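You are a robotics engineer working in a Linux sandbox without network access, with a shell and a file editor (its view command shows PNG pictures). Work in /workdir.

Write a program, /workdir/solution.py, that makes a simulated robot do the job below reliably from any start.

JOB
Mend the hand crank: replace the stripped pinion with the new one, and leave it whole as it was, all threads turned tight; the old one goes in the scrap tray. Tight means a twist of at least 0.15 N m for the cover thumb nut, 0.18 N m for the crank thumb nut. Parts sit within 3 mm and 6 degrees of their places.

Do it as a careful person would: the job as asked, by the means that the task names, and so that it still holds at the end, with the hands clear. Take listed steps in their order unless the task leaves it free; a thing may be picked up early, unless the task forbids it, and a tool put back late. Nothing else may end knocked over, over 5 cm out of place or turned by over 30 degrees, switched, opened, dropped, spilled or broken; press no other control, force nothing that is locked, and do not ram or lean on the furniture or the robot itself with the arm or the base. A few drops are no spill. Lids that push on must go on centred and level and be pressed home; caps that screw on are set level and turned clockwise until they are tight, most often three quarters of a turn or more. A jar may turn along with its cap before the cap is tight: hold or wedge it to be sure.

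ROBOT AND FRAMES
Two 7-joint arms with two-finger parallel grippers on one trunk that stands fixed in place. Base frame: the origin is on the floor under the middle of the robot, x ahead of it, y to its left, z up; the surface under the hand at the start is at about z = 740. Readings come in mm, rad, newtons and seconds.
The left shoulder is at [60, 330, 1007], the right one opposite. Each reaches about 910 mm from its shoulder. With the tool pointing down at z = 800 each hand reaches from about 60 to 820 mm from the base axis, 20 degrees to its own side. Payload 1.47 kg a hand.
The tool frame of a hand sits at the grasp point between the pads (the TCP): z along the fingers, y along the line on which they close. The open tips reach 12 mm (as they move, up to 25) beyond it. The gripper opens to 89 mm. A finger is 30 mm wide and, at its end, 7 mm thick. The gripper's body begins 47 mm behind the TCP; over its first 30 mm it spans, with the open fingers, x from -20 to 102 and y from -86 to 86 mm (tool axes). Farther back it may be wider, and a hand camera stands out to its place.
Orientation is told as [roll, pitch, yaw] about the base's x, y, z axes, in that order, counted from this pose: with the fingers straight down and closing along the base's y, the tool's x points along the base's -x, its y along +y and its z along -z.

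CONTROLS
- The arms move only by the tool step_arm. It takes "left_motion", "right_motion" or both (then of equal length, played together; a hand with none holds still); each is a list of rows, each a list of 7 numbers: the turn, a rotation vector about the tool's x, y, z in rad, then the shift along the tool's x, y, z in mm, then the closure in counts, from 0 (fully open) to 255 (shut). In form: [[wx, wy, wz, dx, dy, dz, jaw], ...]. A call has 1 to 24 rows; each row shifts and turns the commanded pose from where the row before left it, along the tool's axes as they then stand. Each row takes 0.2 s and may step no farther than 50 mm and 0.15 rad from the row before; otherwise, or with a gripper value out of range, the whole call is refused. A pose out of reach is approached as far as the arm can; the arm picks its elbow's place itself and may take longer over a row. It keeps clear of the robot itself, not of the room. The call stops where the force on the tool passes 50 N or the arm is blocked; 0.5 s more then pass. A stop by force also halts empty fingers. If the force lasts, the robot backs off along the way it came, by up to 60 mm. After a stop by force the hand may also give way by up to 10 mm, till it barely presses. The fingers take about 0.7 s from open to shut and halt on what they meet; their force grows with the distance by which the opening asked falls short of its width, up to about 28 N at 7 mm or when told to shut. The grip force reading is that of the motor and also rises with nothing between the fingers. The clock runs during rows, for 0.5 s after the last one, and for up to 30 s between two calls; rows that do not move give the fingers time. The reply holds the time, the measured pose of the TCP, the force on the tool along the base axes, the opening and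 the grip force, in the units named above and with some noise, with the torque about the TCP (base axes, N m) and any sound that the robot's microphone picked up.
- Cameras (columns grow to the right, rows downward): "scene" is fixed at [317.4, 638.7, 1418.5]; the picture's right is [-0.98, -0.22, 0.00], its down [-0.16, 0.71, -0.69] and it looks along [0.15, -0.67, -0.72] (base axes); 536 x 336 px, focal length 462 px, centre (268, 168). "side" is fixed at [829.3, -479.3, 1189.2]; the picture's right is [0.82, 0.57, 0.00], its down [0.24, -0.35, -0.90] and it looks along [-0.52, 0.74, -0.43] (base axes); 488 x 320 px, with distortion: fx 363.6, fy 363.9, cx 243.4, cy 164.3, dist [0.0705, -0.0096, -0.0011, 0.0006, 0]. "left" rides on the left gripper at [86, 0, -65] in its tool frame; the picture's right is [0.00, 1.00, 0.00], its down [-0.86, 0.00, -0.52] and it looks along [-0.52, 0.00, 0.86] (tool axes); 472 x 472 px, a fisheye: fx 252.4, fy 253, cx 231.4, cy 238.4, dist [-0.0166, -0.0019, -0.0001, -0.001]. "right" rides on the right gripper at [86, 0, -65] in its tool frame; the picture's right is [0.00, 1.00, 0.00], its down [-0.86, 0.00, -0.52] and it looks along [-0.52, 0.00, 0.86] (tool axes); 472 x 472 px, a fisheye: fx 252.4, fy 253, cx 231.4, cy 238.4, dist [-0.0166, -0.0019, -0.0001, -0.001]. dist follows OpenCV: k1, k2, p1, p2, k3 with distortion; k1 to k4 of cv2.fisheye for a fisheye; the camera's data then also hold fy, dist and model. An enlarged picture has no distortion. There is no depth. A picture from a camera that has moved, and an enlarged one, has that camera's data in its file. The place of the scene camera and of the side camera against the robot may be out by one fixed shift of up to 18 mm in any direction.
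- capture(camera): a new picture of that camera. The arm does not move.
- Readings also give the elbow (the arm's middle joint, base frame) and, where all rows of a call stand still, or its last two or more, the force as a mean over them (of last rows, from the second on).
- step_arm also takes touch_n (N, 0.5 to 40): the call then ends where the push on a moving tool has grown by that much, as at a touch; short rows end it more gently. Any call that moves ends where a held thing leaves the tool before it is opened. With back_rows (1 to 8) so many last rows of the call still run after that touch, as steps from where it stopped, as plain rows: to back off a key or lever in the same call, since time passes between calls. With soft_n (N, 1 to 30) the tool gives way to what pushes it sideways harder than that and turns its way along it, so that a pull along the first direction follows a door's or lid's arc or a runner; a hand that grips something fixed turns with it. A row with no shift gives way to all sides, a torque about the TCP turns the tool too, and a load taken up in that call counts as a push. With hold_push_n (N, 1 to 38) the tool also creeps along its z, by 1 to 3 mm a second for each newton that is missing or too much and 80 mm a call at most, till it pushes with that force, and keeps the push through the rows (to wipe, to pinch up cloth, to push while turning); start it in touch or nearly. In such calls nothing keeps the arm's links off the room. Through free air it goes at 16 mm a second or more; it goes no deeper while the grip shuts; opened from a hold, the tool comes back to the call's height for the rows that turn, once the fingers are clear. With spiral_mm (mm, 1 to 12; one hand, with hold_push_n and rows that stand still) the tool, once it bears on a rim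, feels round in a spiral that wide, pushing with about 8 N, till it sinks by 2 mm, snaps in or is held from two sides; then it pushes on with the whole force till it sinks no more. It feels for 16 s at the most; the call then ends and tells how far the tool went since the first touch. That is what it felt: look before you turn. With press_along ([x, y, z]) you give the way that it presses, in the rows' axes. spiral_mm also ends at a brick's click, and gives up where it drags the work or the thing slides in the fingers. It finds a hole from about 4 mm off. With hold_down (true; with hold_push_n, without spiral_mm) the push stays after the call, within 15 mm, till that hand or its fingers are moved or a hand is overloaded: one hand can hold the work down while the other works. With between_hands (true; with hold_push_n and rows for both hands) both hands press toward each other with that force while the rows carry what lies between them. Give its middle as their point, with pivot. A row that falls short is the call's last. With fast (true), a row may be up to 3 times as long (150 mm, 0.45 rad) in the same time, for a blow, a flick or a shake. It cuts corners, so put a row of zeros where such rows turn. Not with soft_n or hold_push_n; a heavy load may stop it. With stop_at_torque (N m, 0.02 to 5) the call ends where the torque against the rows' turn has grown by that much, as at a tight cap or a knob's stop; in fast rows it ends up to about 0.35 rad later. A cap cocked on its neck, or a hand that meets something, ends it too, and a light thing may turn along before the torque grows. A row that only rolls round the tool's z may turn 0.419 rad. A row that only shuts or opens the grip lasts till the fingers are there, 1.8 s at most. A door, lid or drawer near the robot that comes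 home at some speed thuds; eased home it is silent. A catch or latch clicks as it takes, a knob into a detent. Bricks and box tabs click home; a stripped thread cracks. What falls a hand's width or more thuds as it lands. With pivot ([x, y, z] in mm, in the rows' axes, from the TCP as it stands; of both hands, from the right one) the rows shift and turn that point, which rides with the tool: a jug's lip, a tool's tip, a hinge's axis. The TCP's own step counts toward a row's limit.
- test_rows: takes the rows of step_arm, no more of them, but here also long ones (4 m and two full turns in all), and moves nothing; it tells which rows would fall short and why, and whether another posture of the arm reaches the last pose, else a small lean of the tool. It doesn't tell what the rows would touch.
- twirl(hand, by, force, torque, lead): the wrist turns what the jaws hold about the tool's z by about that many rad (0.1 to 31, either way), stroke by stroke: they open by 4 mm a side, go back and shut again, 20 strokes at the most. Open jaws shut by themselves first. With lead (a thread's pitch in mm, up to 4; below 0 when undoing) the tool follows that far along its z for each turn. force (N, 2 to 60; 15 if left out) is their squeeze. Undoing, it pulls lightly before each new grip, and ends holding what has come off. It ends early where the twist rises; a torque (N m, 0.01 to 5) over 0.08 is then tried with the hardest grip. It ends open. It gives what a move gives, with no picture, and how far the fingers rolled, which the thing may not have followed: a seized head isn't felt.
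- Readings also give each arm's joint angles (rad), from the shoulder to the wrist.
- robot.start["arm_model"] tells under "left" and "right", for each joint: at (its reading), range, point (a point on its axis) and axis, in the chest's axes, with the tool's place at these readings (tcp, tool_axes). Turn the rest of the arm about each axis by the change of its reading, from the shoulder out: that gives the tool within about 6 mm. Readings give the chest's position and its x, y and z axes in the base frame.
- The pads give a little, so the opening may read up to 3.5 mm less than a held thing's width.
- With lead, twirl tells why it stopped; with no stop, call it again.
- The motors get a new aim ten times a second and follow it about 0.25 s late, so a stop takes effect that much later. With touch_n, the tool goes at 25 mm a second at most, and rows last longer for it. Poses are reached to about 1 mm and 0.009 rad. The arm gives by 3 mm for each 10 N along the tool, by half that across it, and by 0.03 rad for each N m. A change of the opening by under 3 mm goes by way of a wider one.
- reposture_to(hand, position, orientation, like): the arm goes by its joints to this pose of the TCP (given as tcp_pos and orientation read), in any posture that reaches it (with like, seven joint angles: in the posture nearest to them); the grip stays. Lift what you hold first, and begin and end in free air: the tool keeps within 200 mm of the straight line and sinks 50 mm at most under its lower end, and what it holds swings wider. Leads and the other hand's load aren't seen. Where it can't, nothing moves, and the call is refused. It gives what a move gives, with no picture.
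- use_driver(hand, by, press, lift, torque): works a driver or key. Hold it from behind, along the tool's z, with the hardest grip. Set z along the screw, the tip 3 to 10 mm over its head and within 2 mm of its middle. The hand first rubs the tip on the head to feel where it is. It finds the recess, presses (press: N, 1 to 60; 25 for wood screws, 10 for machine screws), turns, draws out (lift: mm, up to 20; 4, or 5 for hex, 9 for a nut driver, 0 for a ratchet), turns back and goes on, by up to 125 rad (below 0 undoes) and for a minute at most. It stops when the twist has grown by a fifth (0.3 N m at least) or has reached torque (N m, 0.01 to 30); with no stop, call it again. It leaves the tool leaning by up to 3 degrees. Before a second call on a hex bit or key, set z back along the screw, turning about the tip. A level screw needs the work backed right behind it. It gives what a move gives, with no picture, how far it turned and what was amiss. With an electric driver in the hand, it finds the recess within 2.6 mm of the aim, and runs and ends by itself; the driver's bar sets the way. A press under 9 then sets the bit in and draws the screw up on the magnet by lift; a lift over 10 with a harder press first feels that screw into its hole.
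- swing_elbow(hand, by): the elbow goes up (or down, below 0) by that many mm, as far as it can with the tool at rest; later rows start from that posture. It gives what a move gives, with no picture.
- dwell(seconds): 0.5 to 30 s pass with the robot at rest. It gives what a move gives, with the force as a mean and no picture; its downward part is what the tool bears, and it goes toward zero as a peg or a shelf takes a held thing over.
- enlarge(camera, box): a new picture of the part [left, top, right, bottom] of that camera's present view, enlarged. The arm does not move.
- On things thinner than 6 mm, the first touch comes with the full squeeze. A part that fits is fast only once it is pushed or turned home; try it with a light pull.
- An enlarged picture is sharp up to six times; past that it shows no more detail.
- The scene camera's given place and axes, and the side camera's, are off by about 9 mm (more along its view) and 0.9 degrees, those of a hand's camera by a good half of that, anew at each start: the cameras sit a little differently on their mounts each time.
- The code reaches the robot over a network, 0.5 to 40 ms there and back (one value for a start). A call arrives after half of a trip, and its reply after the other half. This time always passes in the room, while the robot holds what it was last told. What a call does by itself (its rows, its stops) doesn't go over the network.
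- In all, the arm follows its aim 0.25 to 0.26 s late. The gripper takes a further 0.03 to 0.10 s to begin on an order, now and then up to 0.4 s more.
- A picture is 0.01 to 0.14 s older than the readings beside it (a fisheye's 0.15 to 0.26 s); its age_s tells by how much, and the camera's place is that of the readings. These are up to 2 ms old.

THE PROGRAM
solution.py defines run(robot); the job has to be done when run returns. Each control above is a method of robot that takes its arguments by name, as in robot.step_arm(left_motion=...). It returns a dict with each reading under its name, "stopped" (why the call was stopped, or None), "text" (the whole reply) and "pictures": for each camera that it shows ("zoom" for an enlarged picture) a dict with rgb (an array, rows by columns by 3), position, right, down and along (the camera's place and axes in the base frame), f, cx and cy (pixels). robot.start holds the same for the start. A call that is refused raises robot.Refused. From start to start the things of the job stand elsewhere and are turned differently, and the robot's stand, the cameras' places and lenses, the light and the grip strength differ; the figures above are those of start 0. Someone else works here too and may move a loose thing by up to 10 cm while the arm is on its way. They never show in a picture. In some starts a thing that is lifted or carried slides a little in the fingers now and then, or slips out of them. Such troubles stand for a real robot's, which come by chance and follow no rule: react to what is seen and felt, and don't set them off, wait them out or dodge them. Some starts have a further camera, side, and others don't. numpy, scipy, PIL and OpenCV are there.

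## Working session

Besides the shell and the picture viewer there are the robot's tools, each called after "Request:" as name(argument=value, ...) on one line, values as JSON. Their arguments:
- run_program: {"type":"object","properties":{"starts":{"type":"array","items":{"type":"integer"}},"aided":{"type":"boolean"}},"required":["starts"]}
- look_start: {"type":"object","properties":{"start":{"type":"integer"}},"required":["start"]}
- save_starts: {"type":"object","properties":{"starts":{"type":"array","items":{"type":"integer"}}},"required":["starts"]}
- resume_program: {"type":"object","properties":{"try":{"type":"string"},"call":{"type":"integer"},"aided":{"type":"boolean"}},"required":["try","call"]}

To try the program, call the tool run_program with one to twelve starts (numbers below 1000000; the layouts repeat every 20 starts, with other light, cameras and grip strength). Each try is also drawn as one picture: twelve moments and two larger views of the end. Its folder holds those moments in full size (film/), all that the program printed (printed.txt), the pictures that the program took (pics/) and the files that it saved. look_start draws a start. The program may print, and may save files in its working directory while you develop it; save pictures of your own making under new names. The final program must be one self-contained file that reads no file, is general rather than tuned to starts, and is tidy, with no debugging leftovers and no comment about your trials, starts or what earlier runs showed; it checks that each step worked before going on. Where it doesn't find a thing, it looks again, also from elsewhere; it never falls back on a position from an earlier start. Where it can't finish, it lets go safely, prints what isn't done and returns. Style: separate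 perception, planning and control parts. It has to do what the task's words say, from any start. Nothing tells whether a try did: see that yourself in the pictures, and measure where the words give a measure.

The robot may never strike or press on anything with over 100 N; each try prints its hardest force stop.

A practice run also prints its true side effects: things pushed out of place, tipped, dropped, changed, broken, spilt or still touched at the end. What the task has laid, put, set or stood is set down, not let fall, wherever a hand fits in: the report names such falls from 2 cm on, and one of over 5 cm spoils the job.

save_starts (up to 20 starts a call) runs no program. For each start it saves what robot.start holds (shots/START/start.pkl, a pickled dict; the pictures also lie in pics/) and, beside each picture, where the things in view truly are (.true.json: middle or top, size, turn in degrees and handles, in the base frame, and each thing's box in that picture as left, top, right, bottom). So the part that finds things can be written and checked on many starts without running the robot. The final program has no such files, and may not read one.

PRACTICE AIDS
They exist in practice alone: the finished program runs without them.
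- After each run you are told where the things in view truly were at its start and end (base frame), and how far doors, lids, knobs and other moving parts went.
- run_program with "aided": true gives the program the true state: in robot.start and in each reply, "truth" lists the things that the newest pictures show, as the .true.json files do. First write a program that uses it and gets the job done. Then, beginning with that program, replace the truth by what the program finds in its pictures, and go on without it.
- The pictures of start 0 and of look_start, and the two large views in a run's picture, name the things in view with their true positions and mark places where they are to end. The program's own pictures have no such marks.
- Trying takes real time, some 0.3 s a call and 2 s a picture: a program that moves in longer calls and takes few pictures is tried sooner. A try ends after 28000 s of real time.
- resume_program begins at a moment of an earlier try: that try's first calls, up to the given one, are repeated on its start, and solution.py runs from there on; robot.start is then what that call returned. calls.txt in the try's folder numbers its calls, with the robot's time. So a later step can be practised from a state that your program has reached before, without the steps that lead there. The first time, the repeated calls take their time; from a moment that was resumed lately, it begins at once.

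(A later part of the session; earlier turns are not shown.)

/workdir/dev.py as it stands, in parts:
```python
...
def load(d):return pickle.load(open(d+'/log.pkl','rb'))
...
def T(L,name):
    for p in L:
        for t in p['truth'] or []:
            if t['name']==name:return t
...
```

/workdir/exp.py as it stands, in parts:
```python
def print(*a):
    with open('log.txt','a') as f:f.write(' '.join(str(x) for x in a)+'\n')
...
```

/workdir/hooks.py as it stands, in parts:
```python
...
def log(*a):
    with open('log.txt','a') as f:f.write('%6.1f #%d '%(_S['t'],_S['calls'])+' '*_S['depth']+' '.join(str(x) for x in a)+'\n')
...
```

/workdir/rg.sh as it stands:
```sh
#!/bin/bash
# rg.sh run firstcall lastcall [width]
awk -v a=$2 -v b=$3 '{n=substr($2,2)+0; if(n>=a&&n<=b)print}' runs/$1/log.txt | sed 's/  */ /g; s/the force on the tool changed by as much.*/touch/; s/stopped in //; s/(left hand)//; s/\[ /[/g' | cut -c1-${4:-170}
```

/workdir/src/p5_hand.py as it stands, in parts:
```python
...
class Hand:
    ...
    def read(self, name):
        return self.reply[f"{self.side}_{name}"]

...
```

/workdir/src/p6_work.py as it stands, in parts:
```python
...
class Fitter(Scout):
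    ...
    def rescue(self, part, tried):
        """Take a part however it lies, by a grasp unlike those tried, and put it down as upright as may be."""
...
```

Request:
run_program(starts=[40,41,42,43,44,45,46,47,48,53,54,55], aided=true)

```text
start 40: the simulator could not run this start; take another

start 41: the program ran to its end; ended at 2138 s after 976 calls; force stops 0; side effects: none; picture: runs/026_start41/film.png
truly, at the start (base frame, mm): hand crank body middle [344.0, 102.0, 796.0], turned -74.0 degrees; new pinion middle [527.0, 5.0, 760.0], turned -40.0 degrees; gear cover middle [348.0, 91.0, 793.0], turned -74.0 degrees; crank arm middle [337.0, 127.0, 843.0], turned -74.0 degrees; cover thumb nut middle [317.0, 47.0, 806.0], turned -74.0 degrees; cover thumb nut middle [396.0, 70.0, 806.0], turned -74.0 degrees; crank thumb nut middle [344.0, 103.0, 835.0], turned -74.0 degrees; scrap top [370.0, -106.0, 756.0], turned -86.0 degrees; scrap tray middle [370.0, -106.0, 763.0], turned -86.0 degrees; hand crank board middle [425.0, 90.0, 755.0], turned -90.0 degrees; hand crank leaflet middle [727.0, 93.0, 873.0], turned -98.0 degrees; blue shorts middle [596.0, -445.0, 771.0]
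truly, at the end (base frame, mm): hand crank body middle [343.0, 102.0, 796.0], turned -75.0 degrees; new pinion middle [356.0, 57.0, 786.0], turned 26.0 degrees; gear cover middle [346.0, 90.0, 793.0], turned -75.0 degrees; crank arm middle [336.0, 126.0, 843.0], turned -75.0 degrees; cover thumb nut middle [316.0, 47.0, 806.0], turned 129.0 degrees; cover thumb nut middle [395.0, 69.0, 806.0], turned -142.0 degrees; crank thumb nut middle [343.0, 103.0, 835.0], turned 164.0 degrees; stripped pinion middle [370.0, -106.0, 764.0], turned 3.0 degrees; scrap top [370.0, -106.0, 756.0], turned -86.0 degrees; hand crank board middle [425.0, 90.0, 755.0], turned -90.0 degrees; folded blue shorts middle [370.0, -622.0, 763.0], turned -90.0 degrees; scrap tray middle [370.0, -106.0, 763.0], turned -86.0 degrees; folded blue shorts middle [356.0, -631.0, 747.0], turned -91.0 degrees; hand crank leaflet middle [727.0, 93.0, 873.0], turned -98.0 degrees; blue shorts middle [596.0, -445.0, 771.0]; grey mending basket middle [610.0, -444.0, 770.0], turned -90.0 degrees

start 42: the program ran to its end; ended at 2291 s after 1022 calls; force stops 0; side effects: none; picture: runs/026_start42/film.png
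truly, at the start (base frame, mm): hand crank body middle [497.0, 214.0, 796.0], turned -115.0 degrees; new pinion middle [385.0, 64.0, 760.0], turned 17.0 degrees; gear cover middle [493.0, 204.0, 793.0], turned -114.0 degrees; crank arm middle [508.0, 238.0, 843.0], turned -115.0 degrees; cover thumb nut middle [441.0, 190.0, 806.0], turned -115.0 degrees; cover thumb nut middle [516.0, 156.0, 806.0], turned -115.0 degrees; crank thumb nut middle [498.0, 215.0, 835.0], turned -115.0 degrees; scrap top [482.0, -96.0, 756.0], turned 99.0 degrees; folded red t-shirt middle [365.0, 800.0, 771.0], turned -89.0 degrees; scrap tray middle [482.0, -96.0, 763.0], turned 99.0 degrees; folded red t-shirt middle [375.0, 804.0, 750.0], turned -91.0 degrees; hand crank board middle [425.0, 90.0, 755.0], turned -90.0 degrees; red t-shirt middle [615.0, 625.0, 776.0]
truly, at the end (base frame, mm): hand crank body middle [498.0, 213.0, 796.0], turned -115.0 degrees; large gear middle [498.0, 214.0, 795.0], turned -115.0 degrees; new pinion middle [479.0, 170.0, 786.0], turned 25.0 degrees; gear cover middle [494.0, 203.0, 793.0], turned -115.0 degrees; crank arm middle [509.0, 236.0, 843.0], turned -116.0 degrees; cover thumb nut middle [442.0, 189.0, 806.0], turned 83.0 degrees; cover thumb nut middle [516.0, 155.0, 806.0], turned 24.0 degrees; crank thumb nut middle [498.0, 214.0, 835.0], turned 88.0 degrees; stripped pinion middle [483.0, -96.0, 764.0], turned -171.0 degrees; scrap top [482.0, -97.0, 756.0], turned 99.0 degrees; hand crank board middle [425.0, 89.0, 755.0], turned -90.0 degrees; hand crank leaflet middle [734.0, 101.0, 873.0], turned -92.0 degrees; folded blue shorts middle [370.0, -622.0, 763.0], turned -90.0 degrees; folded blue shorts middle [356.0, -631.0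, 747.0], turned -91.0 degrees; scrap tray middle [482.0, -97.0, 763.0], turned 99.0 degrees; red t-shirt middle [615.0, 625.0, 776.0]

start 43: the program ran to its end; ended at 1578 s after 671 calls; force stops 0; side effects: none; picture: runs/026_start43/film.png
truly, at the start (base frame, mm): hand crank body middle [490.0, 309.0, 796.0], turned -115.0 degrees; new pinion middle [419.0, 3.0, 760.0], turned -56.0 degrees; gear cover middle [485.0, 299.0, 793.0], turned -115.0 degrees; crank arm middle [501.0, 333.0, 843.0], turned -115.0 degrees; cover thumb nut middle [434.0, 286.0, 806.0], turned -115.0 degrees; cover thumb nut middle [508.0, 251.0, 806.0], turned -115.0 degrees; crank thumb nut middle [490.0, 310.0, 835.0], turned -115.0 degrees; scrap top [314.0, -38.0, 756.0], turned -165.0 degrees; scrap tray middle [314.0, -38.0, 763.0], turned -165.0 degrees; hand crank board middle [425.0, 190.0, 755.0], turned -90.0 degrees; hand crank leaflet middle [721.0, 217.0, 873.0], turned -87.0 degrees; red t-shirt middle [615.0, 725.0, 776.0]; cream mending basket middle [610.0, 724.0, 770.0], turned -90.0 degrees
truly, at the end (base frame, mm): hand crank body middle [488.0, 310.0, 796.0], turned -115.0 degrees; large gear middle [488.0, 311.0, 795.0], turned -115.0 degrees; new pinion middle [419.0, 3.0, 760.0], turned -56.0 degrees; gear cover middle [424.0, 134.0, 769.0], turned -114.0 degrees; crank arm middle [342.0, 217.0, 782.0], turned -115.0 degrees; cover thumb nut middle [437.0, 423.0, 759.0], turned 110.0 degrees; cover thumb nut middle [534.0, 167.0, 759.0], turned 157.0 degrees; crank thumb nut middle [329.0, 88.0, 759.0], turned 87.0 degrees; stripped pinion middle [468.0, 267.0, 786.0], turned -122.0 degrees; scrap top [314.0, -38.0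, 756.0], turned -165.0 degrees; scrap tray middle [314.0, -38.0, 763.0], turned -165.0 degrees; hand crank board middle [425.0, 190.0, 755.0], turned -90.0 degrees; folded blue shorts middle [370.0, -522.0, 763.0], turned -90.0 degrees; folded blue shorts middle [356.0, -531.0, 747.0], turned -91.0 degrees; hand crank leaflet middle [721.0, 217.0, 873.0], turned -87.0 degrees
Stopped: the mat has no free place. Not done: scrapping the stripped pinion; putting on the new pinion; putting on the gear cover; putting on the cover thumb nut; putting on the cover thumb nut; putting on the crank arm; putting on the crank thumb nut; checking the crank.

start 44: the program ran to its end; ended at 4305 s after 1586 calls; force stops 0; side effects: none; picture: runs/026_start44/film.png
truly, at the start (base frame, mm): hand crank body middle [642.0, 98.0, 796.0], turned -76.0 degrees; new pinion middle [657.0, -46.0, 760.0], turned 118.0 degrees; gear cover middle [645.0, 87.0, 793.0], turned -76.0 degrees; crank arm middle [636.0, 123.0, 843.0], turned -76.0 degrees; cover thumb nut middle [613.0, 44.0, 806.0], turned -76.0 degrees; cover thumb nut middle [693.0, 64.0, 806.0], turned -76.0 degrees; crank thumb nut middle [642.0, 99.0, 835.0], turned -76.0 degrees; scrap top [469.0, -93.0, 756.0], turned 180.0 degrees; hand crank board middle [575.0, 140.0, 755.0], turned -90.0 degrees; scrap tray middle [469.0, -93.0, 763.0], turned 180.0 degrees; hand crank leaflet middle [859.0, 126.0, 873.0], turned -94.0 degrees
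truly, at the end (base frame, mm): hand crank body middle [641.0, 96.0, 796.0], turned -76.0 degrees; new pinion middle [653.0, 50.0, 786.0], turned -156.0 degrees; gear cover middle [644.0, 85.0, 793.0], turned -76.0 degrees; crank arm middle [635.0, 121.0, 843.0], turned -78.0 degrees; cover thumb nut middle [612.0, 42.0, 806.0], turned 121.0 degrees; cover thumb nut middle [692.0, 62.0, 806.0], turned 11.0 degrees; crank thumb nut middle [641.0, 97.0, 835.0], turned 120.0 degrees; stripped pinion middle [470.0, -94.0, 764.0], turned -90.0 degrees; scrap top [469.0, -94.0, 756.0], turned 180.0 degrees; hand crank board middle [575.0, 139.0, 755.0], turned -90.0 degrees; hand crank leaflet middle [859.0, 126.0, 873.0], turned -94.0 degrees; scrap tray middle [469.0, -94.0, 763.0], turned 180.0 degrees; folded blue shorts middle [520.0, -572.0, 763.0], turned -90.0 degrees; folded blue shorts middle [506.0, -580.0, 747.0], turned -91.0 degrees

start 45: the program ran to its end; ended at 3208 s after 1063 calls; force stops 0; side effects: none; picture: runs/026_start45/film.png
truly, at the start (base frame, mm): hand crank body middle [541.0, 148.0, 796.0], turned -122.0 degrees; new pinion middle [421.0, -69.0, 760.0], turned 14.0 degrees; gear cover middle [535.0, 139.0, 793.0], turned -122.0 degrees; crank arm middle [554.0, 171.0, 843.0], turned -122.0 degrees; cover thumb nut middle [482.0, 132.0, 806.0], turned -122.0 degrees; cover thumb nut middle [551.0, 89.0, 806.0], turned -122.0 degrees; crank thumb nut middle [541.0, 149.0, 835.0], turned -122.0 degrees; scrap top [365.0, 70.0, 756.0], turned 148.0 degrees; scrap tray middle [365.0, 70.0, 763.0], turned 148.0 degrees; hand crank board middle [475.0, 140.0, 755.0], turned -90.0 degrees; blue shorts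 middle [646.0, -395.0, 771.0]; grey mending basket middle [660.0, -394.0, 770.0], turned -90.0 degrees
truly, at the end (base frame, mm): hand crank body middle [540.0, 150.0, 796.0], turned -122.0 degrees; large gear middle [540.0, 151.0, 795.0], turned -122.0 degrees; new pinion middle [421.0, -69.0, 760.0], turned 14.0 degrees; gear cover middle [502.0, 374.0, 777.0], turned -123.0 degrees; crank arm middle [505.0, 330.0, 782.0], turned -157.0 degrees; cover thumb nut middle [424.0, 152.0, 759.0], turned 99.0 degrees; cover thumb nut middle [552.0, -8.0, 759.0], turned 103.0 degrees; crank thumb nut middle [456.0, 233.0, 759.0], turned 147.0 degrees; stripped pinion middle [515.0, 110.0, 786.0], turned -122.0 degrees; scrap top [365.0, 70.0, 756.0], turned 148.0 degrees; hand crank leaflet middle [767.0, 193.0, 873.0], turned -93.0 degrees; hand crank board middle [475.0, 140.0, 755.0], turned -90.0 degrees; folded blue shorts middle [420.0, -572.0, 763.0], turned -90.0 degrees; folded blue shorts middle [406.0, -581.0, 747.0], turned -91.0 degrees; scrap tray middle [365.0, 70.0, 763.0], turned 148.0 degrees
Stopped: the gear cover is not to be found. Not done: taking off the gear cover; scrapping the stripped pinion; putting on the new pinion; putting on the gear cover; putting on the cover thumb nut; putting on the cover thumb nut; putting on the crank arm; putting on the crank thumb nut; checking the crank.

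start 46: the program ran to its end; ended at 2562 s after 1025 calls; force stops 0; side effects: none; picture: runs/026_start46/film.png
truly, at the start (base frame, mm): hand crank body middle [531.0, 192.0, 796.0], turned -122.0 degrees; new pinion middle [367.0, -40.0, 760.0], turned 161.0 degrees; gear cover middle [525.0, 182.0, 793.0], turned -122.0 degrees; crank arm middle [545.0, 214.0, 843.0], turned -122.0 degrees; cover thumb nut middle [472.0, 175.0, 806.0], turned -122.0 degrees; cover thumb nut middle [541.0, 132.0, 806.0], turned -122.0 degrees; crank thumb nut middle [531.0, 193.0, 835.0], turned -122.0 degrees; scrap top [497.0, -83.0, 756.0], turned 138.0 degrees; scrap tray middle [497.0, -83.0, 763.0], turned 138.0 degrees; hand crank board middle [475.0, 140.0, 755.0], turned -90.0 degrees
truly, at the end (base frame, mm): hand crank body middle [530.0, 191.0, 796.0], turned -122.0 degrees; large gear middle [531.0, 192.0, 795.0], turned -122.0 degrees; new pinion middle [367.0, -40.0, 760.0], turned 161.0 degrees; gear cover middle [505.0, 359.0, 769.0], turned -122.0 degrees; crank arm middle [569.0, 55.0, 782.0], turned -122.0 degrees; cover thumb nut middle [394.0, 167.0, 759.0], turned 102.0 degrees; cover thumb nut middle [473.0, 55.0, 759.0], turned 56.0 degrees; crank thumb nut middle [392.0, 72.0, 759.0], turned -176.0 degrees; stripped pinion middle [505.0, 151.0, 786.0], turned -122.0 degrees; scrap top [497.0, -83.0, 756.0], turned 138.0 degrees; hand crank board middle [475.0, 140.0, 755.0], turned -90.0 degrees; scrap tray middle [497.0, -83.0, 763.0], turned 138.0 degrees; folded blue shorts middle [420.0, -572.0, 763.0], turned -90.0 degrees; folded blue shorts middle [406.0, -581.0, 747.0], turned -91.0 degrees; hand crank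 leaflet middle [781.0, 135.0, 873.0], turned -94.0 degrees
Stopped: the stripped pinion keeps getting away. Not done: scrapping the stripped pinion; putting on the new pinion; putting on the gear cover; putting on the cover thumb nut; putting on the cover thumb nut; putting on the crank arm; putting on the crank thumb nut; checking the crank.

start 47: the simulator could not run this start; take another

start 48: the simulator could not run this start; take another

start 53: the simulator could not run this start; take another

start 54: the simulator could not run this start; take another

start 55: the program did not end by itself; ended at 298 s after 187 calls; force stops 0; side effects: none; picture: runs/026_start55/film.png
truly, at the start (base frame, mm): hand crank body middle [478.0, 265.0, 796.0], turned -110.0 degrees; new pinion middle [322.0, 52.0, 760.0], turned -29.0 degrees; gear cover middle [474.0, 255.0, 793.0], turned -110.0 degrees; crank arm middle [487.0, 290.0, 843.0], turned -110.0 degrees; cover thumb nut middle [424.0, 237.0, 806.0], turned -110.0 degrees; cover thumb nut middle [502.0, 209.0, 806.0], turned -110.0 degrees; crank thumb nut middle [478.0, 266.0, 835.0], turned -110.0 degrees; scrap top [478.0, 16.0, 756.0], turned 124.0 degrees; scrap tray middle [478.0, 16.0, 763.0], turned 124.0 degrees; hand crank board middle [425.0, 190.0, 755.0], turned -90.0 degrees
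truly, at the end (base frame, mm): hand crank body middle [478.0, 265.0, 796.0], turned -110.0 degrees; large gear middle [479.0, 266.0, 795.0], turned -110.0 degrees; new pinion middle [322.0, 52.0, 760.0], turned -29.0 degrees; gear cover middle [474.0, 254.0, 793.0], turned -110.0 degrees; crank arm middle [488.0, 293.0, 857.0], turned -109.0 degrees; cover thumb nut middle [425.0, 236.0, 806.0], turned -110.0 degrees; cover thumb nut middle [502.0, 209.0, 806.0], turned -110.0 degrees; crank thumb nut middle [375.0, 298.0, 759.0], turned 117.0 degrees; scrap top [478.0, 16.0, 756.0], turned 124.0 degrees; hand crank board middle [425.0, 190.0, 755.0], turned -90.0 degrees; hand crank leaflet middle [732.0, 179.0, 873.0], turned -80.0 degrees; scrap tray middle [478.0, 16.0, 763.0], turned 124.0 degrees; folded blue shorts middle [370.0, -522.0, 763.0], turned -90.0 degrees; folded blue shorts middle [356.0, -530.0, 747.0], turned -91.0 degrees
```

```bash
cd /workdir; free -m; ls runs | grep 026; for d in runs/026*; do echo $d $(tail -1 $d/log.txt | cut -c1-150); cat $d/printed.txt | cut -c1-200; done; du -sh runs; df -h /workdir | tail -1
```

```text
               total        used        free      shared  buff/cache   available
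Mem:            3987         397        3563          13         276        3589
Swap:              0           0           0
026_start40
026_start41
026_start42
026_start43
026_start44
026_start45
026_start46
026_start47
026_start48
026_start53
026_start54
026_start55
runs/026_start40 838.3 #451 . r9 [463.3, 228.1, 940.3] [-0. -0.01 1.7 ] F [-0.3, 0.3, -0.5] T 0.01 w 88.4 j [ 0. -0.2 0.2 -1.2]
runs/026_start41 2138.0 #976 END cpu 156
runs/026_start42 2290.7 #1022 END cpu 257
runs/026_start43 1577.8 #671 END cpu 198
Stopped: the mat has no free place. Not done: scrapping the stripped pinion; putting on the new pinion; putting on the gear cover; putting on the cover thumb nut; putting on the cover thumb nut; putti
runs/026_start44 4305.5 #1586 END cpu 1379
runs/026_start45 3207.6 #1063 END cpu 1412
Stopped: the gear cover is not to be found. Not done: taking off the gear cover; scrapping the stripped pinion; putting on the new pinion; putting on the gear cover; putting on the cover thumb nut; pu
runs/026_start46 2562.2 #1025 END cpu 358
Stopped: the stripped pinion keeps getting away. Not done: scrapping the stripped pinion; putting on the new pinion; putting on the gear cover; putting on the cover thumb nut; putting on the cover thu
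runs/026_start47 888.0 #454 . r9 [636.4, 275.8, 897.9] [-0. 0. 1.85] F [0.0, -1.3, 0.1] T -0.02 w 88.3 j [ 0.1 0.4 0. -1.2]
runs/026_start48 635.5 #287 . r9 [363.9, 291.6, 901.8] [0. 0. 1.83] F [0.9, 0.5, -0.8] T 0.01 w 88.7 j [-0.7 -0.7 0.8 -1.7]
runs/026_start53 916.2 #468 . r9 [506.6, 252.7, 896.8] [-0. 0. 1.78] F [-0.1, -0.7, -1.1] T -0.01 w 88.4 j [-0.5 0. 0.6 -1.2]
runs/026_start54 628.8 #291 . r9 [332.8, 88.9, 918.2] [-0. 0. 1.23] F [-0.2, -0.4, 0.3] T -0.02 w 88.8 j [-1.5 0.5 2.3 -0.9]
runs/026_start55 297.1 #185 . r9 [479.4, 260.8, 940.2] [-0. -0. 1.79] F [0.5, -0.7, 1.0] T 0.01 w 87.9 j [-0.3 -0.1 0.5 -1.2]
2.1G	runs
/dev/vda        252G  3.5G   78G   5% /
```

```bash
cd /workdir && cat > ev.sh <<'E'
#!/bin/bash
# events of a run
for d in runs/$1*; do [ -f $d/log.txt ] || continue; echo "== $d $(tail -1 $d/log.txt | cut -c1-40) $(head -c 100 $d/printed.txt)"; grep -h '!!\|CHAOS\|REFUSED\|CRASH\|find_tumbled\|> rescue\|= False\|> straighten' $d/log.txt | grep -v "< lift\|Lost chaos" | sed 's/  */ /g; s/< find_tumbled/ft/; s/ thumb//; s/^ *[0-9.]* //; s/\.[0-9] / /g; s/\. / /g; s/> rescue.*/rescue/' | cut -c1-${2:-150}; done
E
./ev.sh 026_start4[1-3] 120
```

```text
== runs/026_start41 2138.0 #976 END cpu 156 
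#87 CHAOS drop crank nut (343 102 833 | 0 0 110.1)
#112 ft v20 CRANK_NUT [343 103 752.] R32 H88 = [(344 102 832 | 0 -0 -120.7) 0.90]
#311 CHAOS drop cover nut (317 47 803 | -0 -0 101.2)
#316 > straighten 
#337 ft v56 COVER_NUT [347 169 752.] R18 H3 = [(336 161 765 | 136 81 151.8) 0.09]
#350 ft v60 COVER_NUT [317 47 752.] R32 H58 = [(317 47 803 | -0 0 -8.4) 0.86]
#627 CHAOS drop cover nut (395 69 804 | 0 -0 111.4)
#652 ft v113 COVER_NUT [347 166 752.] R18 H3 = [(331 178 757 | 11 19 -97.0) 0.04]
#665 ft v117 COVER_NUT [395 69 752.] R32 H58 = [(395 69 804 | -0 0 80.8) 0.91]
#831 CHAOS drop crank nut (340 102 858 | -0 0 110.0)
#855 ft v150 CRANK_NUT [341 103 752.] R32 H88 = [(342 102 835 | -0 0 52.2) 0.92]
== runs/026_start42 2290.7 #1022 END cpu 257 
#112 CHAOS drop crank nut (498 213 840 | 0 0 134.1)
#137 ft v23 CRANK_NUT [499 214 752.] R32 H88 = [(498 214 835 | -0 -0 6.6) 0.91]
#268 CHAOS drop cover nut (471 68 751 | 0 -0 82.6)
#273 > straighten 
#294 ft v49 COVER_NUT [472 69 752.] R18 H3 = [(470 67 751 | 0 -0 -123.9) 0.85]
#393 CHAOS drop gear cover (417 8 795 | 0 0 -114.4)
#418 ft v69 COVER [409 -11 752.] R33 H3 = [(423 7 761 | 13 -4 -116.1) 0.68]
#418 rescue
#641 CHAOS drop cover nut (516 154 823 | 0 -0 -116.9)
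#666 ft v113 COVER_NUT [531 122 752.] R18 H3 = [(513 132 767 | -171 80 163.6) 0.25]
#679 ft v117 COVER_NUT [516 154 752.] R32 H58 = [(516 155 804 | -0 -0 39.4) 0.92]
#835 CHAOS drop crank arm (498 212 837 | 0 -0 -114.9)
#862 ft v146 CRANK_ARM [558 300 752.] R33 H3 = [(593 330 771 | -87 17 87.9) 0.26]
#875 ft v150 CRANK_ARM [499 214 752.] R32 H88 = [(498 213 827 | -1 -6 -114.9) 0.69]
#875 rescue
#924 > straighten 
== runs/026_start43 1577.8 #671 END cpu 198 Stopped: the mat has no free place. Not done: scrapping the stripped pinion; putting on the new pini
#86 CHAOS drop crank nut (489 310 832 | 0 0 146.5)
#111 ft v20 CRANK_NUT [489 310 752.] R32 H88 = [(489 310 833 | -0 0 90.7) 0.91]
#301 CHAOS drop cover nut (432 285 802 | 0 0 142.2)
#326 ft v55 COVER_NUT [418 349 752.] R18 H3 = [(403 357 763 | 77 63 -106.5) 0.15]
#339 ft v59 COVER_NUT [432 286 752.] R32 H58 = [(431 285 802 | -0 0 92.7) 0.87]
#479 CHAOS drop stripped pinion (467 266 791 | -0 0 -115.3)
#504 ft v86 PINION [467 267 752.] R32 H42 = [(467 267 779 | 1 2 -18.1) 0.61]
#516 ft v90 PINION [411 267 752.] R32 H58 = [(431 305 782 | 89 65 64.5) 0.37]
#529 ft v94 PINION [467 211 752.] R32 H23 = [(469 253 788 | 64 83 -34.4) 0.31]
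#542 ft v98 PINION [467 323 752.] R32 H88 = [(476 318 800 | -93 39 93.4) 0.32]
#554 ft v102 PINION [523 267 752.] R32 H58 = [(538 297 788 | -90 71 79.9) 0.56]
#566 ft v106 PINION [411 211 752.] R32 H23 = [(435 253 785 | 99 19 -22.0) 0.48]
#578 ft v110 PINION [411 323 752.] R32 H16 = [(387 359 765 | 179 1 118.2) 0.73]
#578 rescue
#587 !! rescue Lost the stripped pinion was not caught in recover/rescue
#590 > straighten 
#611 ft v116 PINION [388 359 752.] R32 H14 = [(387 358 765 | -179 2 124.0) 0.71]
#611 rescue
#623 < check_hold = False
#629 !! set_down Lost the stripped pinion is not seen to stand in recover/rescue/park/set_down
#652 ft v123 PINION [299 101 752.] R18 H3 = [(295 103 764 | -82 67 -79.0) 0.64]
#652 rescue
#667 < set_down = False
#667 !! parking Failure the mat has no free place in recover/rescue/park/parking
#667 !! parking Failure the mat has no free place in give_up/park/parking
```

```bash
cd /workdir && ./ev.sh 026_start44 120 | grep -v "ft .* -0\.\| 0\.[0-3][0-9]\]"; ./ev.sh 026_start45 120 | awk 'NR<30' ; ./ev.sh 026_start46 120; dmesg 2>/dev/null | tail -5
```

```text
== runs/026_start44 4305.5 #1586 END cpu 1379 
#40 > straighten 
#73 CHAOS drop crank nut (641 98 831 | -0 -0 127.4)
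#98 ft v18 CRANK_NUT [642 98 752.] R32 H88 = [(642 98 831 | -0 -0 14.4) 0.89]
#332 CHAOS drop cover nut (691 63 805 | 0 0 -45.8)
#372 ft v60 COVER_NUT [692 63 752.] R32 H58 = [(692 63 805 | -0 1 160.8) 0.83]
#586 !! slide_on Lost a part slipped out of the fingers in fit/bring/slide_on
#610 ft v102 COVER [571 334 752.] R33 H3 = [(570 345 752 | -0 0 -99.3) 0.48]
#777 ft v156 COVER [571 333 752.] R33 H3 = [(569 345 751 | -0 0 -76.6) 0.72]
#777 > straighten 
#798 !! slide_on Lost a part slipped out of the fingers in fit/bring/slide_on
#822 ft v165 COVER [571 340 752.] R33 H3 = [(569 353 752 | 0 -0 -99.0) 0.47]
#989 ft v219 COVER [571 340 752.] R33 H3 = [(569 353 752 | -0 0 -70.6) 0.55]
#1135 > straighten 
#1465 !! slide_on Lost a part slipped out of the fingers in screw_on/bring/slide_on
#1488 ft v324 CRANK_NUT [523 52 752.] R18 H3 = [(522 52 751 | -0 -0 3.7) 0.88]
== runs/026_start45 3207.6 #1063 END cpu 1412 Stopped: the gear cover is not to be found. Not done: taking off the gear cover; scrapping the strip
#115 !! set_down Lost a part slipped out of the fingers in take_off/park/set_down
#139 ft v23 CRANK_NUT [435 153 752.] R18 H3 = [(433 152 765 | 179 1 -1.7) 0.74]
#139 rescue
#150 < check_hold = False
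#156 !! set_down Lost the crank nut is not seen to stand in recover/rescue/park/set_down
#179 ft v30 CRANK_NUT [402 223 752.] R18 H3 = [(406 226 765 | 90 71 -1.0) 0.87]
#179 rescue
#194 < set_down = False
#209 > straighten 
#227 CHAOS drop crank arm (539 210 851 | -0 -3 -122.3)
#251 ft v41 CRANK_ARM [538 263 752.] R33 H3 = [(532 216 778 | 88 -15 -128.5) 0.55]
#264 ft v45 CRANK_ARM [539 210 752.] R32 H47 = [(541 240 788 | 140 64 93.1) 0.27]
#276 ft v49 CRANK_ARM [483 210 752.] R32 H16 = [(523 202 789 | 92 -9 -125.4) 0.28]
#289 ft v53 CRANK_ARM [539 154 752.] R32 H88 = [(599 169 853 | -68 -36 67.8) 0.24]
#304 ft v57 CRANK_ARM [595 210 752.] R32 H44 = [(646 169 780 | 91 39 -97.8) 0.17]
#316 ft v61 CRANK_ARM [483 154 752.] R32 H61 = [(520 206 808 | 162 31 62.5) 0.25]
#330 ft v65 CRANK_ARM [595 154 752.] R32 H47 = [(656 106 801 | 74 1 -88.6) 0.22]
#342 ft v69 CRANK_ARM [483 266 752.] R32 H14 = [(522 206 779 | 78 -15 -129.1) 0.35]
#354 ft v73 CRANK_ARM [427 210 752.] R32 H20 = [(372 198 842 | 132 -26 68.9) 0.19]
#367 ft v77 CRANK_ARM [539 98 752.] R32 H61 = [(567 112 799 | 0 36 -120.0) 0.22]
#379 ft v81 CRANK_ARM [427 266 752.] R32 H14 = [(382 295 857 | 144 -45 52.1) 0.17]
#392 ft v85 CRANK_ARM [483 98 752.] R32 H61 = [(529 105 842 | 42 66 -98.6) 0.25]
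#404 ft v89 CRANK_ARM [595 98 752.] R32 H47 = [(658 77 809 | 73 -16 -83.7) 0.26]
#404 rescue
#423 > straighten 
#463 CHAOS drop cover nut (551 89 802 | 0 0 122.9)
#468 > straighten 
#489 ft v103 COVER_NUT [558 30 752.] R18 H3 = [(544 56 768 | 158 79 111.5) 0.18]
== runs/026_start46 2562.2 #1025 END cpu 358 Stopped: the stripped pinion keeps getting away. Not done: scrapping the stripped pinion; putting on
#79 CHAOS drop crank nut (530 192 832 | -0 -0 132.5)
#104 ft v19 CRANK_NUT [525 288 752.] R18 H3 = [(533 271 765 | -11 54 -126.8) 0.20]
#117 ft v23 CRANK_NUT [531 192 752.] R32 H88 = [(531 192 831 | 0 0 17.5) 0.87]
#274 CHAOS drop cover nut (473 53 771 | -0 0 81.4)
#279 > straighten 
#300 ft v52 COVER_NUT [474 55 752.] R18 H3 = [(473 54 751 | -0 -0 -9.4) 0.85]
#354 CHAOS drop cover nut (470 174 804 | -0 -0 128.5)
#379 ft v66 COVER_NUT [454 226 752.] R18 H3 = [(439 228 760 | 62 70 -130.8) 0.21]
#392 ft v70 COVER_NUT [471 173 752.] R32 H58 = [(471 174 803 | 0 0 -4.6) 0.86]
#469 CHAOS drop stripped pinion (504 150 780 | 0 -0 -122.0)
#494 ft v89 PINION [524 300 752.] R18 H3 = [(513 305 774 | -163 66 -118.1) 0.35]
#506 ft v93 PINION [450 341 752.] R18 H3 = [(462 354 765 | -17 68 -127.2) 0.25]
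#519 ft v97 PINION [505 150 752.] R32 H42 = [(506 147 779 | 9 12 150.2) 0.56]
#531 ft v101 PINION [449 150 752.] R32 H58 = [(488 160 800 | 60 72 -100.6) 0.24]
#544 ft v105 PINION [505 94 752.] R32 H16 = [(517 128 786 | 158 57 85.2) 0.23]
#557 ft v109 PINION [505 206 752.] R32 H88 = [(520 184 805 | 7 85 -102.6) 0.38]
#569 ft v113 PINION [561 150 752.] R32 H58 = [(582 181 784 | -81 84 89.5) 0.42]
#582 ft v117 PINION [449 94 752.] R32 H13 = [(473 54 767 | -173 14 -103.4) 0.31]
#594 ft v121 PINION [449 206 752.] R32 H40 = [(423 230 765 | -179 1 168.1) 0.70]
#594 rescue
#605 < check_hold = False
#609 !! set_down Lost the stripped pinion is not seen to stand in recover/rescue/park/set_down
#612 > straighten 
#634 ft v127 PINION [373 73 752.] R18 H3 = [(367 74 764 | 84 63 76.5) 0.61]
#646 ft v131 PINION [523 300 752.] R18 H3 = [(518 308 768 | 159 13 157.3) 0.31]
#658 ft v135 PINION [451 341 752.] R18 H3 = [(455 348 769 | 176 23 -124.5) 0.24]
#670 ft v139 PINION [369 129 752.] R32 H14 = [(394 167 765 | -177 9 132.5) 0.31]
#682 ft v143 PINION [425 129 752.] R32 H16 = [(392 167 764 | -174 7 104.3) 0.31]
#694 ft v147 PINION [369 -39 752.] R32 H16 = [(371 -40 761 | 1 11 -6.8) 0.26]
#706 ft v151 PINION [481 73 752.] R32 H14 = [(473 55 763 | -176 13 85.5) 0.22]
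#718 ft v155 PINION [369 185 752.] R32 H14 = [(392 166 763 | -171 11 -138.8) 0.26]
#730 ft v159 PINION [425 -39 752.] R32 H22 = [(453 -73 771 | 31 86 171.3) 0.42]
#742 ft v163 PINION [425 185 752.] R32 H16 = [(392 166 766 | -178 -4 -125.1) 0.36]
#754 ft v167 PINION [481 17 752.] R32 H14 = [(472 55 764 | -179 9 104.3) 0.35]
#766 ft v171 PINION [481 129 752.] R32 H42 = [(504 151 793 | 175 28 131.2) 0.50]
#778 ft v175 PINION [481 -39 752.] R32 H22 = [(483 -45 777 | 42 57 -175.3) 0.41]
#790 ft v179 PINION [481 185 752.] R32 H58 = [(504 151 779 | -0 2 -11.8) 0.54]
#803 ft v183 PINION [537 73 752.] R32 H16 = [(521 97 784 | 83 69 142.0) 0.29]
#803 rescue
#815 < check_hold = False
#821 !! set_down Lost the stripped pinion is not seen to stand in recover/rescue/park/set_down
#824 > straighten 
#845 ft v191 PINION [393 72 752.] R18 H3 = [(392 71 749 | -0 -0 -31.2) 0.70]
#852 !! find Lost the stripped pinion is not where it was in scrap/take/reach_for/find
#874 ft v199 PINION [393 72 752.] R18 H3 = [(392 71 749 | -0 -0 -3.5) 0.73]
#881 !! find Lost the stripped pinion is not where it was in scrap/take/reach_for/find
#903 ft v207 PINION [393 72 752.] R18 H3 = [(392 71 749 | -0 -0 -35.7) 0.72]
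#910 !! find Lost the stripped pinion is not where it was in scrap/take/reach_for/find
#932 ft v215 PINION [393 73 752.] R18 H3 = [(392 71 750 | 0 -0 -29.3) 0.74]
#939 !! find Lost the stripped pinion is not where it was in scrap/take/reach_for/find
#961 ft v223 PINION [393 72 752.] R18 H3 = [(392 71 749 | -0 -0 -1.5) 0.73]
#961 > straighten 
#972 !! find Lost the stripped pinion is not where it was in scrap/take/reach_for/find
#994 ft v231 PINION [393 72 752.] R18 H3 = [(392 71 749 | -0 -0 27.8) 0.70]
#1001 !! find Lost the stripped pinion is not where it was in scrap/take/reach_for/find
#1023 ft v239 PINION [393 72 752.] R18 H3 = [(392 71 749 | -0 -0 13.1) 0.73]
```

```bash
cd /workdir && for s in 40 47 48 53 54 55; do python3 - <<E
import pickle,os
f='runs/026_start$s/tumbled.pkl';T=[]
with open(f,'rb') as h:
    while True:
        try:T.append(pickle.load(h))
        except EOFError:break
c=T[-1];print($s,len(T),c['part'],c['reach'],c['rise'],c['ids'],os.popen('grep -c find_tumbled runs/026_start$s/log.txt; date -r %s +%%T'%f).read().split())
E
done; for s in 41 42 43 44 45 46; do date -r runs/026_start$s/log.txt +%T; done; ls runs/026_start40 runs/026_start55; /usr/bin/time -v python3 t7.py 026_start55 "i>=0" 2>&1 | grep -i "maximum res\|026\|elapsed"
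```

```text
40 4 gear cover 32.0 88.0 [79, 80, 81, 82] ['3', '21:32:10']
47 4 gear cover 32.5122330264858 3.0 [77, 78, 79, 80] ['3', '21:32:52']
48 9 crank arm 32.0 14.0 [62, 63, 64, 65] ['8', '21:33:26']
53 6 gear cover 32.5122330264858 3.0 [85, 86, 87, 88] ['5', '21:32:35']
54 10 crank arm 32.0 47.0 [67, 68, 69, 70] ['9', '21:32:27']
55 3 crank arm 32.0 88.0 [35, 36, 37, 38] ['2', '21:11:52']
22:03:54
22:09:40
21:49:40
22:56:36
22:36:41
22:06:40
runs/026_start40:
ck0.pkl
ck1.pkl
ck2.pkl
ck3.pkl
ck4.pkl
ck5.pkl
log.txt
pics
printed.txt
solution.py
tumbled.pkl
views.pkl

runs/026_start55:
calls.txt
ck0.pkl
ck1.pkl
ck2.pkl
film
film.png
log.txt
pics
printed.txt
solution.py
tumbled.pkl
views.pkl
```

```bash
cd /workdir && ./ev.sh 026_start45 120 | awk 'NR>=30' | grep -v "ft .* -0\.[0-9]*\]\| 0\.[0-3][0-9]\]"; ./rg.sh 026_start45 180 208 150 | grep -v "refine"; ./rg.sh 026_start43 653 667 170
```

```text
#502 ft v107 COVER_NUT [551 89 752.] R32 H58 = [(551 89 802 | -0 1 149.0) 0.88]
#603 CHAOS drop cover nut (481 133 803 | 0 0 123.9)
#641 ft v132 COVER_NUT [482 133 752.] R32 H58 = [(481 133 803 | -0 0 60.5) 0.87]
#717 CHAOS drop gear cover (505 380 827 | 0 0 -122.3)
#1061 !! locate Failure the gear cover is not to be found in recover/locate
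 268.8 #180 . r1 [402.2, 218.0, 897.4] [-0. 0. 1.64] F [0.8, 0.3, 0.4] T -0.01 w 38.4 j [-0.1 -0.3 0.4 -1.3] 
 270.4 #181 . r5 [401.3, 203.9, 841.4] [-0.07 -0.53 1.58] F [-0.6, -1.0, -0.1] T 0.01 w 38.4 j [-0.1 0.1 0.7 -0.6] 
 271.1 #182 . r1 [400.7, 204.2, 827.4] [-0.07 -0.53 1.58] F [0.0, -0.3, -0.7] T -0.01 w 38.4 j [-0.1 0.1 0.7 -0.5] 
 271.8 #183 . r1 touch=4.0 [401.9, 204.3, 827.5] [-0.07 -0.53 1.58] F [0.4, -0.1, -0.1] T 0.03 w 38.4 j [-0.1 0.1 0.7 -0.5] 
 273.7 #184 . r5 touch=4.0 [403.7, 204.0, 795.3] [-0.07 -0.53 1.58] F [0.6, -0.1, 0.8] T -0.01 w 38.4 j [-0.1 0.2 0.7 -0.4] 
 275.4 #185 . r6 touch=3.0 [403.9, 205.7, 787.0] [-0.07 -0.53 1.58] F [0.3, -0.3, 0.1] T 0.01 w 38.4 j [-0.1 0.2 0.7 -0.4] 
 276.4 #186 . r1 [404.0, 205.8, 787.0] [-0.07 -0.53 1.58] F [-0.8, 0.2, -0.5] T 0.0 w 26.5 j [-0.1 0.2 0.7 -0.4] 
 276.4 #186 > lift crank thumb nut (405.9 226.0 765.7 | 90.6 71.4 -1.0) 15 12
 278.1 #187 . r6 touch=12 [404.0, 205.1, 802.4] [-0.07 -0.53 1.58] F [0.3, -0.2, -0.9] T -0.01 w 26.5 j [-0.1 0.2 0.7 -0.5] 
 278.1 #187 < lift = True
 278.1 #187 > park 
 278.1 #187 < parking CRANK_NUT (-6.8 -0.1 -28.7 | 24.0 56.8 28.2) 26.50 (404.0 205.0 802.2 = [[408. 200. 752.] -1.56]
 278.1 #187 > set_down [408. 200. 752.] -1.56
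 279.0 #188 . r1 [404.0, 205.5, 814.6] [-0.07 -0.52 1.58] F [0.2, 0.0, -0.2] T -0.03 w 26.5 j [-0.1 0.1 0.7 -0.5] 
 281.9 #189 . r11 [408.2, 221.1, 805.9] [0. 1. 1.58] F [0.4, -0.1, -0.1] T -0.01 w 26.5 j [-0.3 0.2 0.1 -2.7] 
 282.9 #191 < fit_gripped v34 CRANK_NUT (408.1 200.3 784.8 | 0.4 2.4 -74.3) = [(408.2 201.7 784.7 | 0.5 2.7 -74.3) 0.99]
 282.9 #191 < check_hold = True
 284.6 #192 . r4 touch=4.0 [408.5, 220.1, 780.4] [0. 1. 1.58] F [-0.1, 0.4, -0.5] T 0.0 w 26.5 j [-0.3 0.3 0.1 -2.8] 
 285.8 #193 . r8 touch=3.0 [408.2, 219.8, 778.2] [0. 1. 1.58] F [-0.5, 0.3, -0.8] T 0.04 w 26.5 j [-0.4 0.3 0.2 -2.8] STOP row 4 : touch
 287.3 #194 . r4 touch=10 [408.0, 219.5, 802.6] [0. 1. 1.58] F [-0.2, 0.8, -0.9] T 0.0 w 26.5 j [-0.4 0.2 0.2 -2.7] 
 287.3 #194 < set_down = False
 287.3 #194 < parking CRANK_NUT (-7.7 0.1 -27.5 | 24.3 57.1 28.4) 26.50 (407.9 219.3 802.3 | = [[456. 232. 752.] -0.78]
 287.3 #194 > set_down [456. 232. 752.] -0.78
 288.4 #195 . r1 [407.7, 219.4, 811.3] [0. 1. 1.58] F [-0.1, -0.5, -0.2] T 0.0 w 26.5 j [-0.4 0.2 0.2 -2.7] 
 291.1 #196 . r11 [442.1, 245.5, 803.4] [0.01 1. 2.37] F [0.1, 0.2, -0.4] T 0.04 w 26.5 j [-0.3 0. 0.2 -2.8] 
 292.2 #198 < fit_gripped v35 CRANK_NUT (456.0 232.2 782.4 | 0.5 3.0 -29.6) = [(457.6 230.4 782.1 | -1.7 -5.1 -29.6) 0.96]
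 292.2 #198 < check_hold = True
 293.7 #199 . r3 touch=4.0 [442.9, 244.9, 781.8] [0. 0.91 2.36] F [0.3, -0.2, -0.6] T -0.01 w 26.5 j [-0.3 0.1 0.2 -2.8] 
 295.1 #200 . r8 touch=3.0 [442.8, 245.7, 779.3] [-0. 0.91 2.36] F [0.4, -0.1, 0.5] T -0.02 w 26.5 j [-0.3 0.1 0.2 -2.8] STOP row 4 : touch
 296.0 #201 . r1 [442.8, 245.7, 779.3] [-0. 0.91 2.36] F [-0.6, -0.3, 0.1] T 0.02 w 35.5 j [-0.3 0.1 0.2 -2.8] 
 297.1 #203 < fit_gripped v36 CRANK_NUT (456.6 232.2 752.0 | 0.0 0.0 -29.6) = [(455.0 234.2 751.9 | 0.6 2.3 -29.6) 1.00]
 298.6 #204 . r4 touch=10 [442.6, 246.0, 802.8] [0. 0.91 2.36] F [-0.3, -0.3, -0.3] T -0.03 w 35.5 j [-0.3 0. 0.3 -2.7] 
 298.6 #204 < set_down = True
 298.6 #204 > take_off crank thumb nut
 298.6 #204 ===== 2 taking off the crank arm cpu 37
 298.6 #204 > take_off crank arm
 298.6 #204 > take crank arm -2.13
 298.6 #204 > reach_for crank arm -2.13
 298.6 #204 > measure_crank -2.13
 299.4 #205 . r1 [442.5, 246.1, 806.5] [-0. 0.91 2.36] F [0.2, 0.5, 0.2] T -0.04 w 35.5 j [-0.3 -0. 0.3 -2.7] 
 306.0 #206 . r24 [510.8, 209.5, 874.5] [-0. 0.39 -1.1 ] F [-0.7, 0.7, 0.3] T -0.05 w 35.5 j [-2.6 -0.9 2.9 -0.8] 
 307.3 #207 . r18 [520.4, 206.4, 879.0] [0.04 0.32 -0.69] F [-0.4, 0.8, 0.4] T 0.02 w 35.5 j [-2.8 -1. 3. -0.4] left hand out of reach, approached as 
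 308.1 #208 . r1 [520.7, 206.7, 881.1] [0.04 0.32 -0.69] F [0.6, 0.1, 0.4] T -0.01 w 35.5 j [-2.8 -1. 3. -0.4] 
1523.8 #653 . r1 [297.9, 96.8, 898.8] [-0. 0. 1.18] F [0.3, 0.0, 0.6] T -0.01 w 35.4 j [1.2 -0.4 -0.4 -1. ] 
1528.8 #654 . r18 [314.1, 112.0, 829.5] [0.13 -0.39 -3.12] F [0.0, 0.3, -0.2] T 0.01 w 35.4 j [0.9 -0. -0.4 0.3] 
1530.4 #655 . r1 [313.8, 112.0, 825.8] [0.13 -0.39 -3.12] F [0.1, 0.3, -0.1] T -0.04 w 35.4 j [0.9 -0. -0.4 0.3] 
1531.9 #656 . r1 touch=4.0 [313.8, 112.0, 825.8] [0.13 -0.39 -3.12] F [0.6, 0.5, 0.0] T 0.02 w 35.4 j [0.9 -0. -0.4 0.3] 
1534.4 #657 . r4 touch=4.0 [314.6, 108.0, 795.0] [0.14 -0.38 -3.12] F [0.3, 0.1, -0.1] T -0.01 w 35.4 j [0.9 0.1 -0.3 0.2] 
1536.9 #658 . r6 touch=3.0 [315.3, 107.6, 787.7] [0.14 -0.38 -3.12] F [0.7, -0.2, -0.7] T 0.0 w 35.4 j [0.9 0.1 -0.3 0.2] 
1538.6 #659 . r1 [315.3, 107.6, 787.8] [0.14 -0.38 -3.12] F [-0.4, 0.1, 1.6] T -0.02 w 26.2 j [0.9 0.1 -0.3 0.2] 
1538.6 #659 > lift stripped pinion (295.8 103.3 764.4 | -82.8 67.7 -79.0) 19 12
1541.3 #660 . r7 touch=12 [314.6, 107.9, 806.4] [0.14 -0.38 -3.12] F [-0.6, -0.9, 0.3] T -0.01 w 26.2 j [0.9 0. -0.3 0.3] 
1541.3 #660 < lift = True
1541.3 #660 > park 
1541.3 #660 < parking PINION (-9.5 0.1 -29.2 | -28.7 61.4 -32.1) 26.20 (314.8 107.5 806.0 | = [[325. 87. 751.9] 0.02]
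1541.3 #660 > set_down [325. 87. 751.9] 0.02
1543.1 #661 . r1 [314.0, 109.3, 816.2] [0.14 -0.38 -3.12] F [0.3, 0.1, -1.0] T -0.03 w 26.2 j [0.9 0. -0.3 0.3] 
1547.2 #662 . r10 [304.9, 86.5, 806.9] [-0. 1. -3.13] F [0.7, -0.2, 0.3] T 0.0 w 26.2 j [0.5 -0. 0.7 2.8] 
1548.7 #663 . r1 [304.1, 87.4, 803.2] [0. 1. -3.12] F [-0.1, -1.1, -0.2] T -0.03 w 26.2 j [0.5 0. 0.8 2.8] 
1550.4 #665 < fit_gripped v127 PINION (323.8 87.8 779.7 | -2.1 7.5 -14.0) = [(315.5 88.1 794.1 | -4.6 16.0 -14.5) 0.56]
1550.4 #665 < check_hold = True
1554.8 #666 . r5 touch=4.0 [310.5, 86.9, 778.3] [0.01 1. -3.12] F [-0.3, -0.4, -0.3] T -0.01 w 26.2 j [0.5 0.2 0.7 2.9] STOP row 5 : touch
1557.1 #667 . r4 touch=10 [308.6, 87.8, 800.7] [0.01 1. -3.12] F [0.4, -0.4, -0.5] T 0.0 w 26.2 j [0.5 0. 0.7 2.8] 
1557.1 #667 < set_down = False
1557.1 #667 !! parking Failure the mat has no free place in recover/rescue/park/parking
1557.1 #667 > give_up 
1557.1 #667 > park 
1557.1 #667 !! parking Failure the mat has no free place in give_up/park/parking
```

```bash
cd /workdir && for s in 40 47 48 53 54 55; do ./ev.sh 026_start$s 110 | grep -v "ft .* -0\.[0-9]*\]\| 0\.[0-3][0-9]\]\|straighten"; done; ./rg.sh 026_start44 576 588 150
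```

```text
== runs/026_start40  838.3 #451   . r9  [463.3, 228.1, 940.3 
#96 CHAOS drop crank nut (463 232 833 | 0 0 135.2)
#121 ft v21 CRANK_NUT [463 232 752.] R32 H88 = [(463 231 833 | -0 -0 22.2) 0.92]
#226 CHAOS drop cover nut (519 208 803 | 0 0 134.1)
#251 ft v44 COVER_NUT [520 209 752.] R32 H58 = [(520 209 802 | 0 0 13.4) 0.92]
#336 CHAOS drop cover nut (446 173 802 | -0 -0 126.9)
#361 ft v63 COVER_NUT [446 174 752.] R32 H58 = [(446 172 801 | -0 0 25.4) 0.85]
#428 CHAOS drop gear cover (463 232 801 | 0 0 -64.0)
== runs/026_start47  888.0 #454   . r9  [636.4, 275.8, 897.9 
#96 CHAOS drop crank nut (631 142 833 | 0 0 130.8)
#121 ft v21 CRANK_NUT [632 142 752.] R32 H88 = [(631 142 833 | 0 0 -60.1) 0.88]
#341 CHAOS drop cover nut (586 98 814 | -0 0 125.0)
#379 ft v63 COVER_NUT [586 98 752.] R32 H58 = [(586 99 804 | -0 1 -177.7) 0.86]
#431 CHAOS drop gear cover (633 285 803 | 0 -0 -95.3)
== runs/026_start48  635.5 #287   . r9  [363.9, 291.6, 901.8 
#139 CHAOS drop crank arm (493 175 850 | 0 -3 -87.2)
#163 ft v27 CRANK_ARM [569 226 752.] R33 H3 = [(560 184 764 | -87 -3 -69.8) 0.69]
#163 rescue
#173 < check_hold = False
#179 !! set_down Lost the crank arm is not seen to stand in recover/rescue/park/set_down
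#202 ft v34 CRANK_ARM [504 383 752.] R33 H3 = [(529 350 764 | -88 -4 -25.5) 0.61]
== runs/026_start53  916.2 #468   . r9  [506.6, 252.7, 896.8 
#76 CHAOS drop crank nut (414 16 832 | 0 0 107.2)
#101 ft v19 CRANK_NUT [414 16 752.] R32 H88 = [(414 16 832 | -0 1 160.8) 0.87]
#336 CHAOS drop cover nut (398 -43 812 | 0 0 100.9)
#398 ft v71 COVER_NUT [398 -44 752.] R32 H58 = [(397 -44 804 | -0 0 84.8) 0.86]
#445 CHAOS drop gear cover (500 270 753 | 0 0 -63.7)
== runs/026_start54  628.8 #291   . r9  [332.8, 88.9, 918.2] 
#87 CHAOS drop crank nut (390 38 833 | 0 0 107.6)
#112 ft v20 CRANK_NUT [390 40 752.] R32 H88 = [(390 37 832 | -0 0 165.2) 0.89]
#170 CHAOS drop crank arm (390 37 831 | 0 -3 -85.3)
#220 ft v43 CRANK_ARM [390 37 752.] R32 H88 = [(391 39 843 | 164 -9 -85.4) 0.45]
#257 ft v55 CRANK_ARM [390 93 752.] R32 H47 = [(390 39 843 | 176 -5 -86.1) 0.55]
== runs/026_start55  297.1 #185   . r9  [479.4, 260.8, 940.2 
#137 CHAOS drop crank arm (479 265 835 | -0 -3 -109.6)
1118.3 #576 . r1 [552.4, 397.7, 897.5] [-0. 0. 1.82] F [-0.2, -0.5, -0.1] T -0.02 w 44.4 j [0.1 0.2 -0.2 -1.5] 
1120.5 #577 . r4 [567.4, 339.2, 841.6] [0. -0. 1.82] F [0.4, -0.2, -0.4] T 0.01 w 44.4 j [0.1 0.3 -0.1 -1.4] 
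1122.0 #578 . r1 [568.2, 338.8, 824.3] [-0. 0. 1.82] F [-0.7, -0.6, 0.1] T -0.01 w 44.4 j [0.2 0.3 -0.2 -1.4] 
1123.8 #579 . r2 touch=4.0 [568.7, 339.5, 809.5] [-0. 0. 1.82] F [-0.5, 0.3, -0.3] T 0.01 w 44.4 j [0.2 0.4 -0.2 -1.4] 
1125.4 #580 . r2 touch=4.0 [568.2, 339.5, 801.8] [-0. 0. 1.82] F [-0.1, 1.0, -0.2] T 0.03 w 44.4 j [0.2 0.4 -0.2 -1.4] 
1127.1 #582 < fit_gripped v99 COVER (568.2 339.5 752.1 | 0.0 0.0 -75.9) = [(568.2 339.2 752.5 | -0.0 -0.1 -75.8) 0.94]
1127.1 #582 < reach_for = (568.2 339.2 752.5 | -0.0 -0.1 -75.8)
1129.9 #583 . r1 [568.0, 339.4, 801.9] [-0. 0. 1.82] F [-1.0, 0.5, 1.4] T 0.0 w 34.1 j [0.2 0.4 -0.2 -1.4] 
1129.9 #583 > lift gear cover (568.2 339.2 752.5 | -0.0 -0.1 -75.8) 8 12
1131.9 #584 . r3 touch=12 [567.7, 339.3, 809.4] [-0. -0. 1.82] F [-0.4, -0.1, -3.5] T -0.01 w 34.1 j [0.2 0.4 -0.2 -1.4] 
1131.9 #584 < lift = True
1131.9 #584 > slide_on -1.32 36
1133.4 #585 . r1 [568.9, 339.4, 829.5] [0. 0. 1.82] F [1.3, 0.0, 0.0] T 0.02 w 34.1 j [0.2 0.3 -0.2 -1.4] 
1134.9 #586 . r4 [567.8, 339.5, 827.8] [0. 0. 1.82] F [-0.1, -0.5, -0.2] T 0.03 w 0.1 j [0.1 0.3 -0.2 -1.4] STOP row 1 : the held thing left the tool;
1134.9 #586 !! slide_on Lost a part slipped out of the fingers in fit/bring/slide_on
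1134.9 #586 > recover gear cover
1134.9 #586 > stand_back 
1136.6 #587 . r1 [567.9, 339.5, 827.8] [0. 0. 1.82] F [-0.6, 0.4, -1.1] T -0.01 w 10.0 j [0.1 0.3 -0.2 -1.4] 
1139.5 #588 . r6 touch=10 [567.5, 339.8, 868.1] [0. 0. 1.82] F [-0.4, 1.0, 0.4] T -0.02 w 10.0 j [0.2 0.2 -0.2 -1.4] 
```

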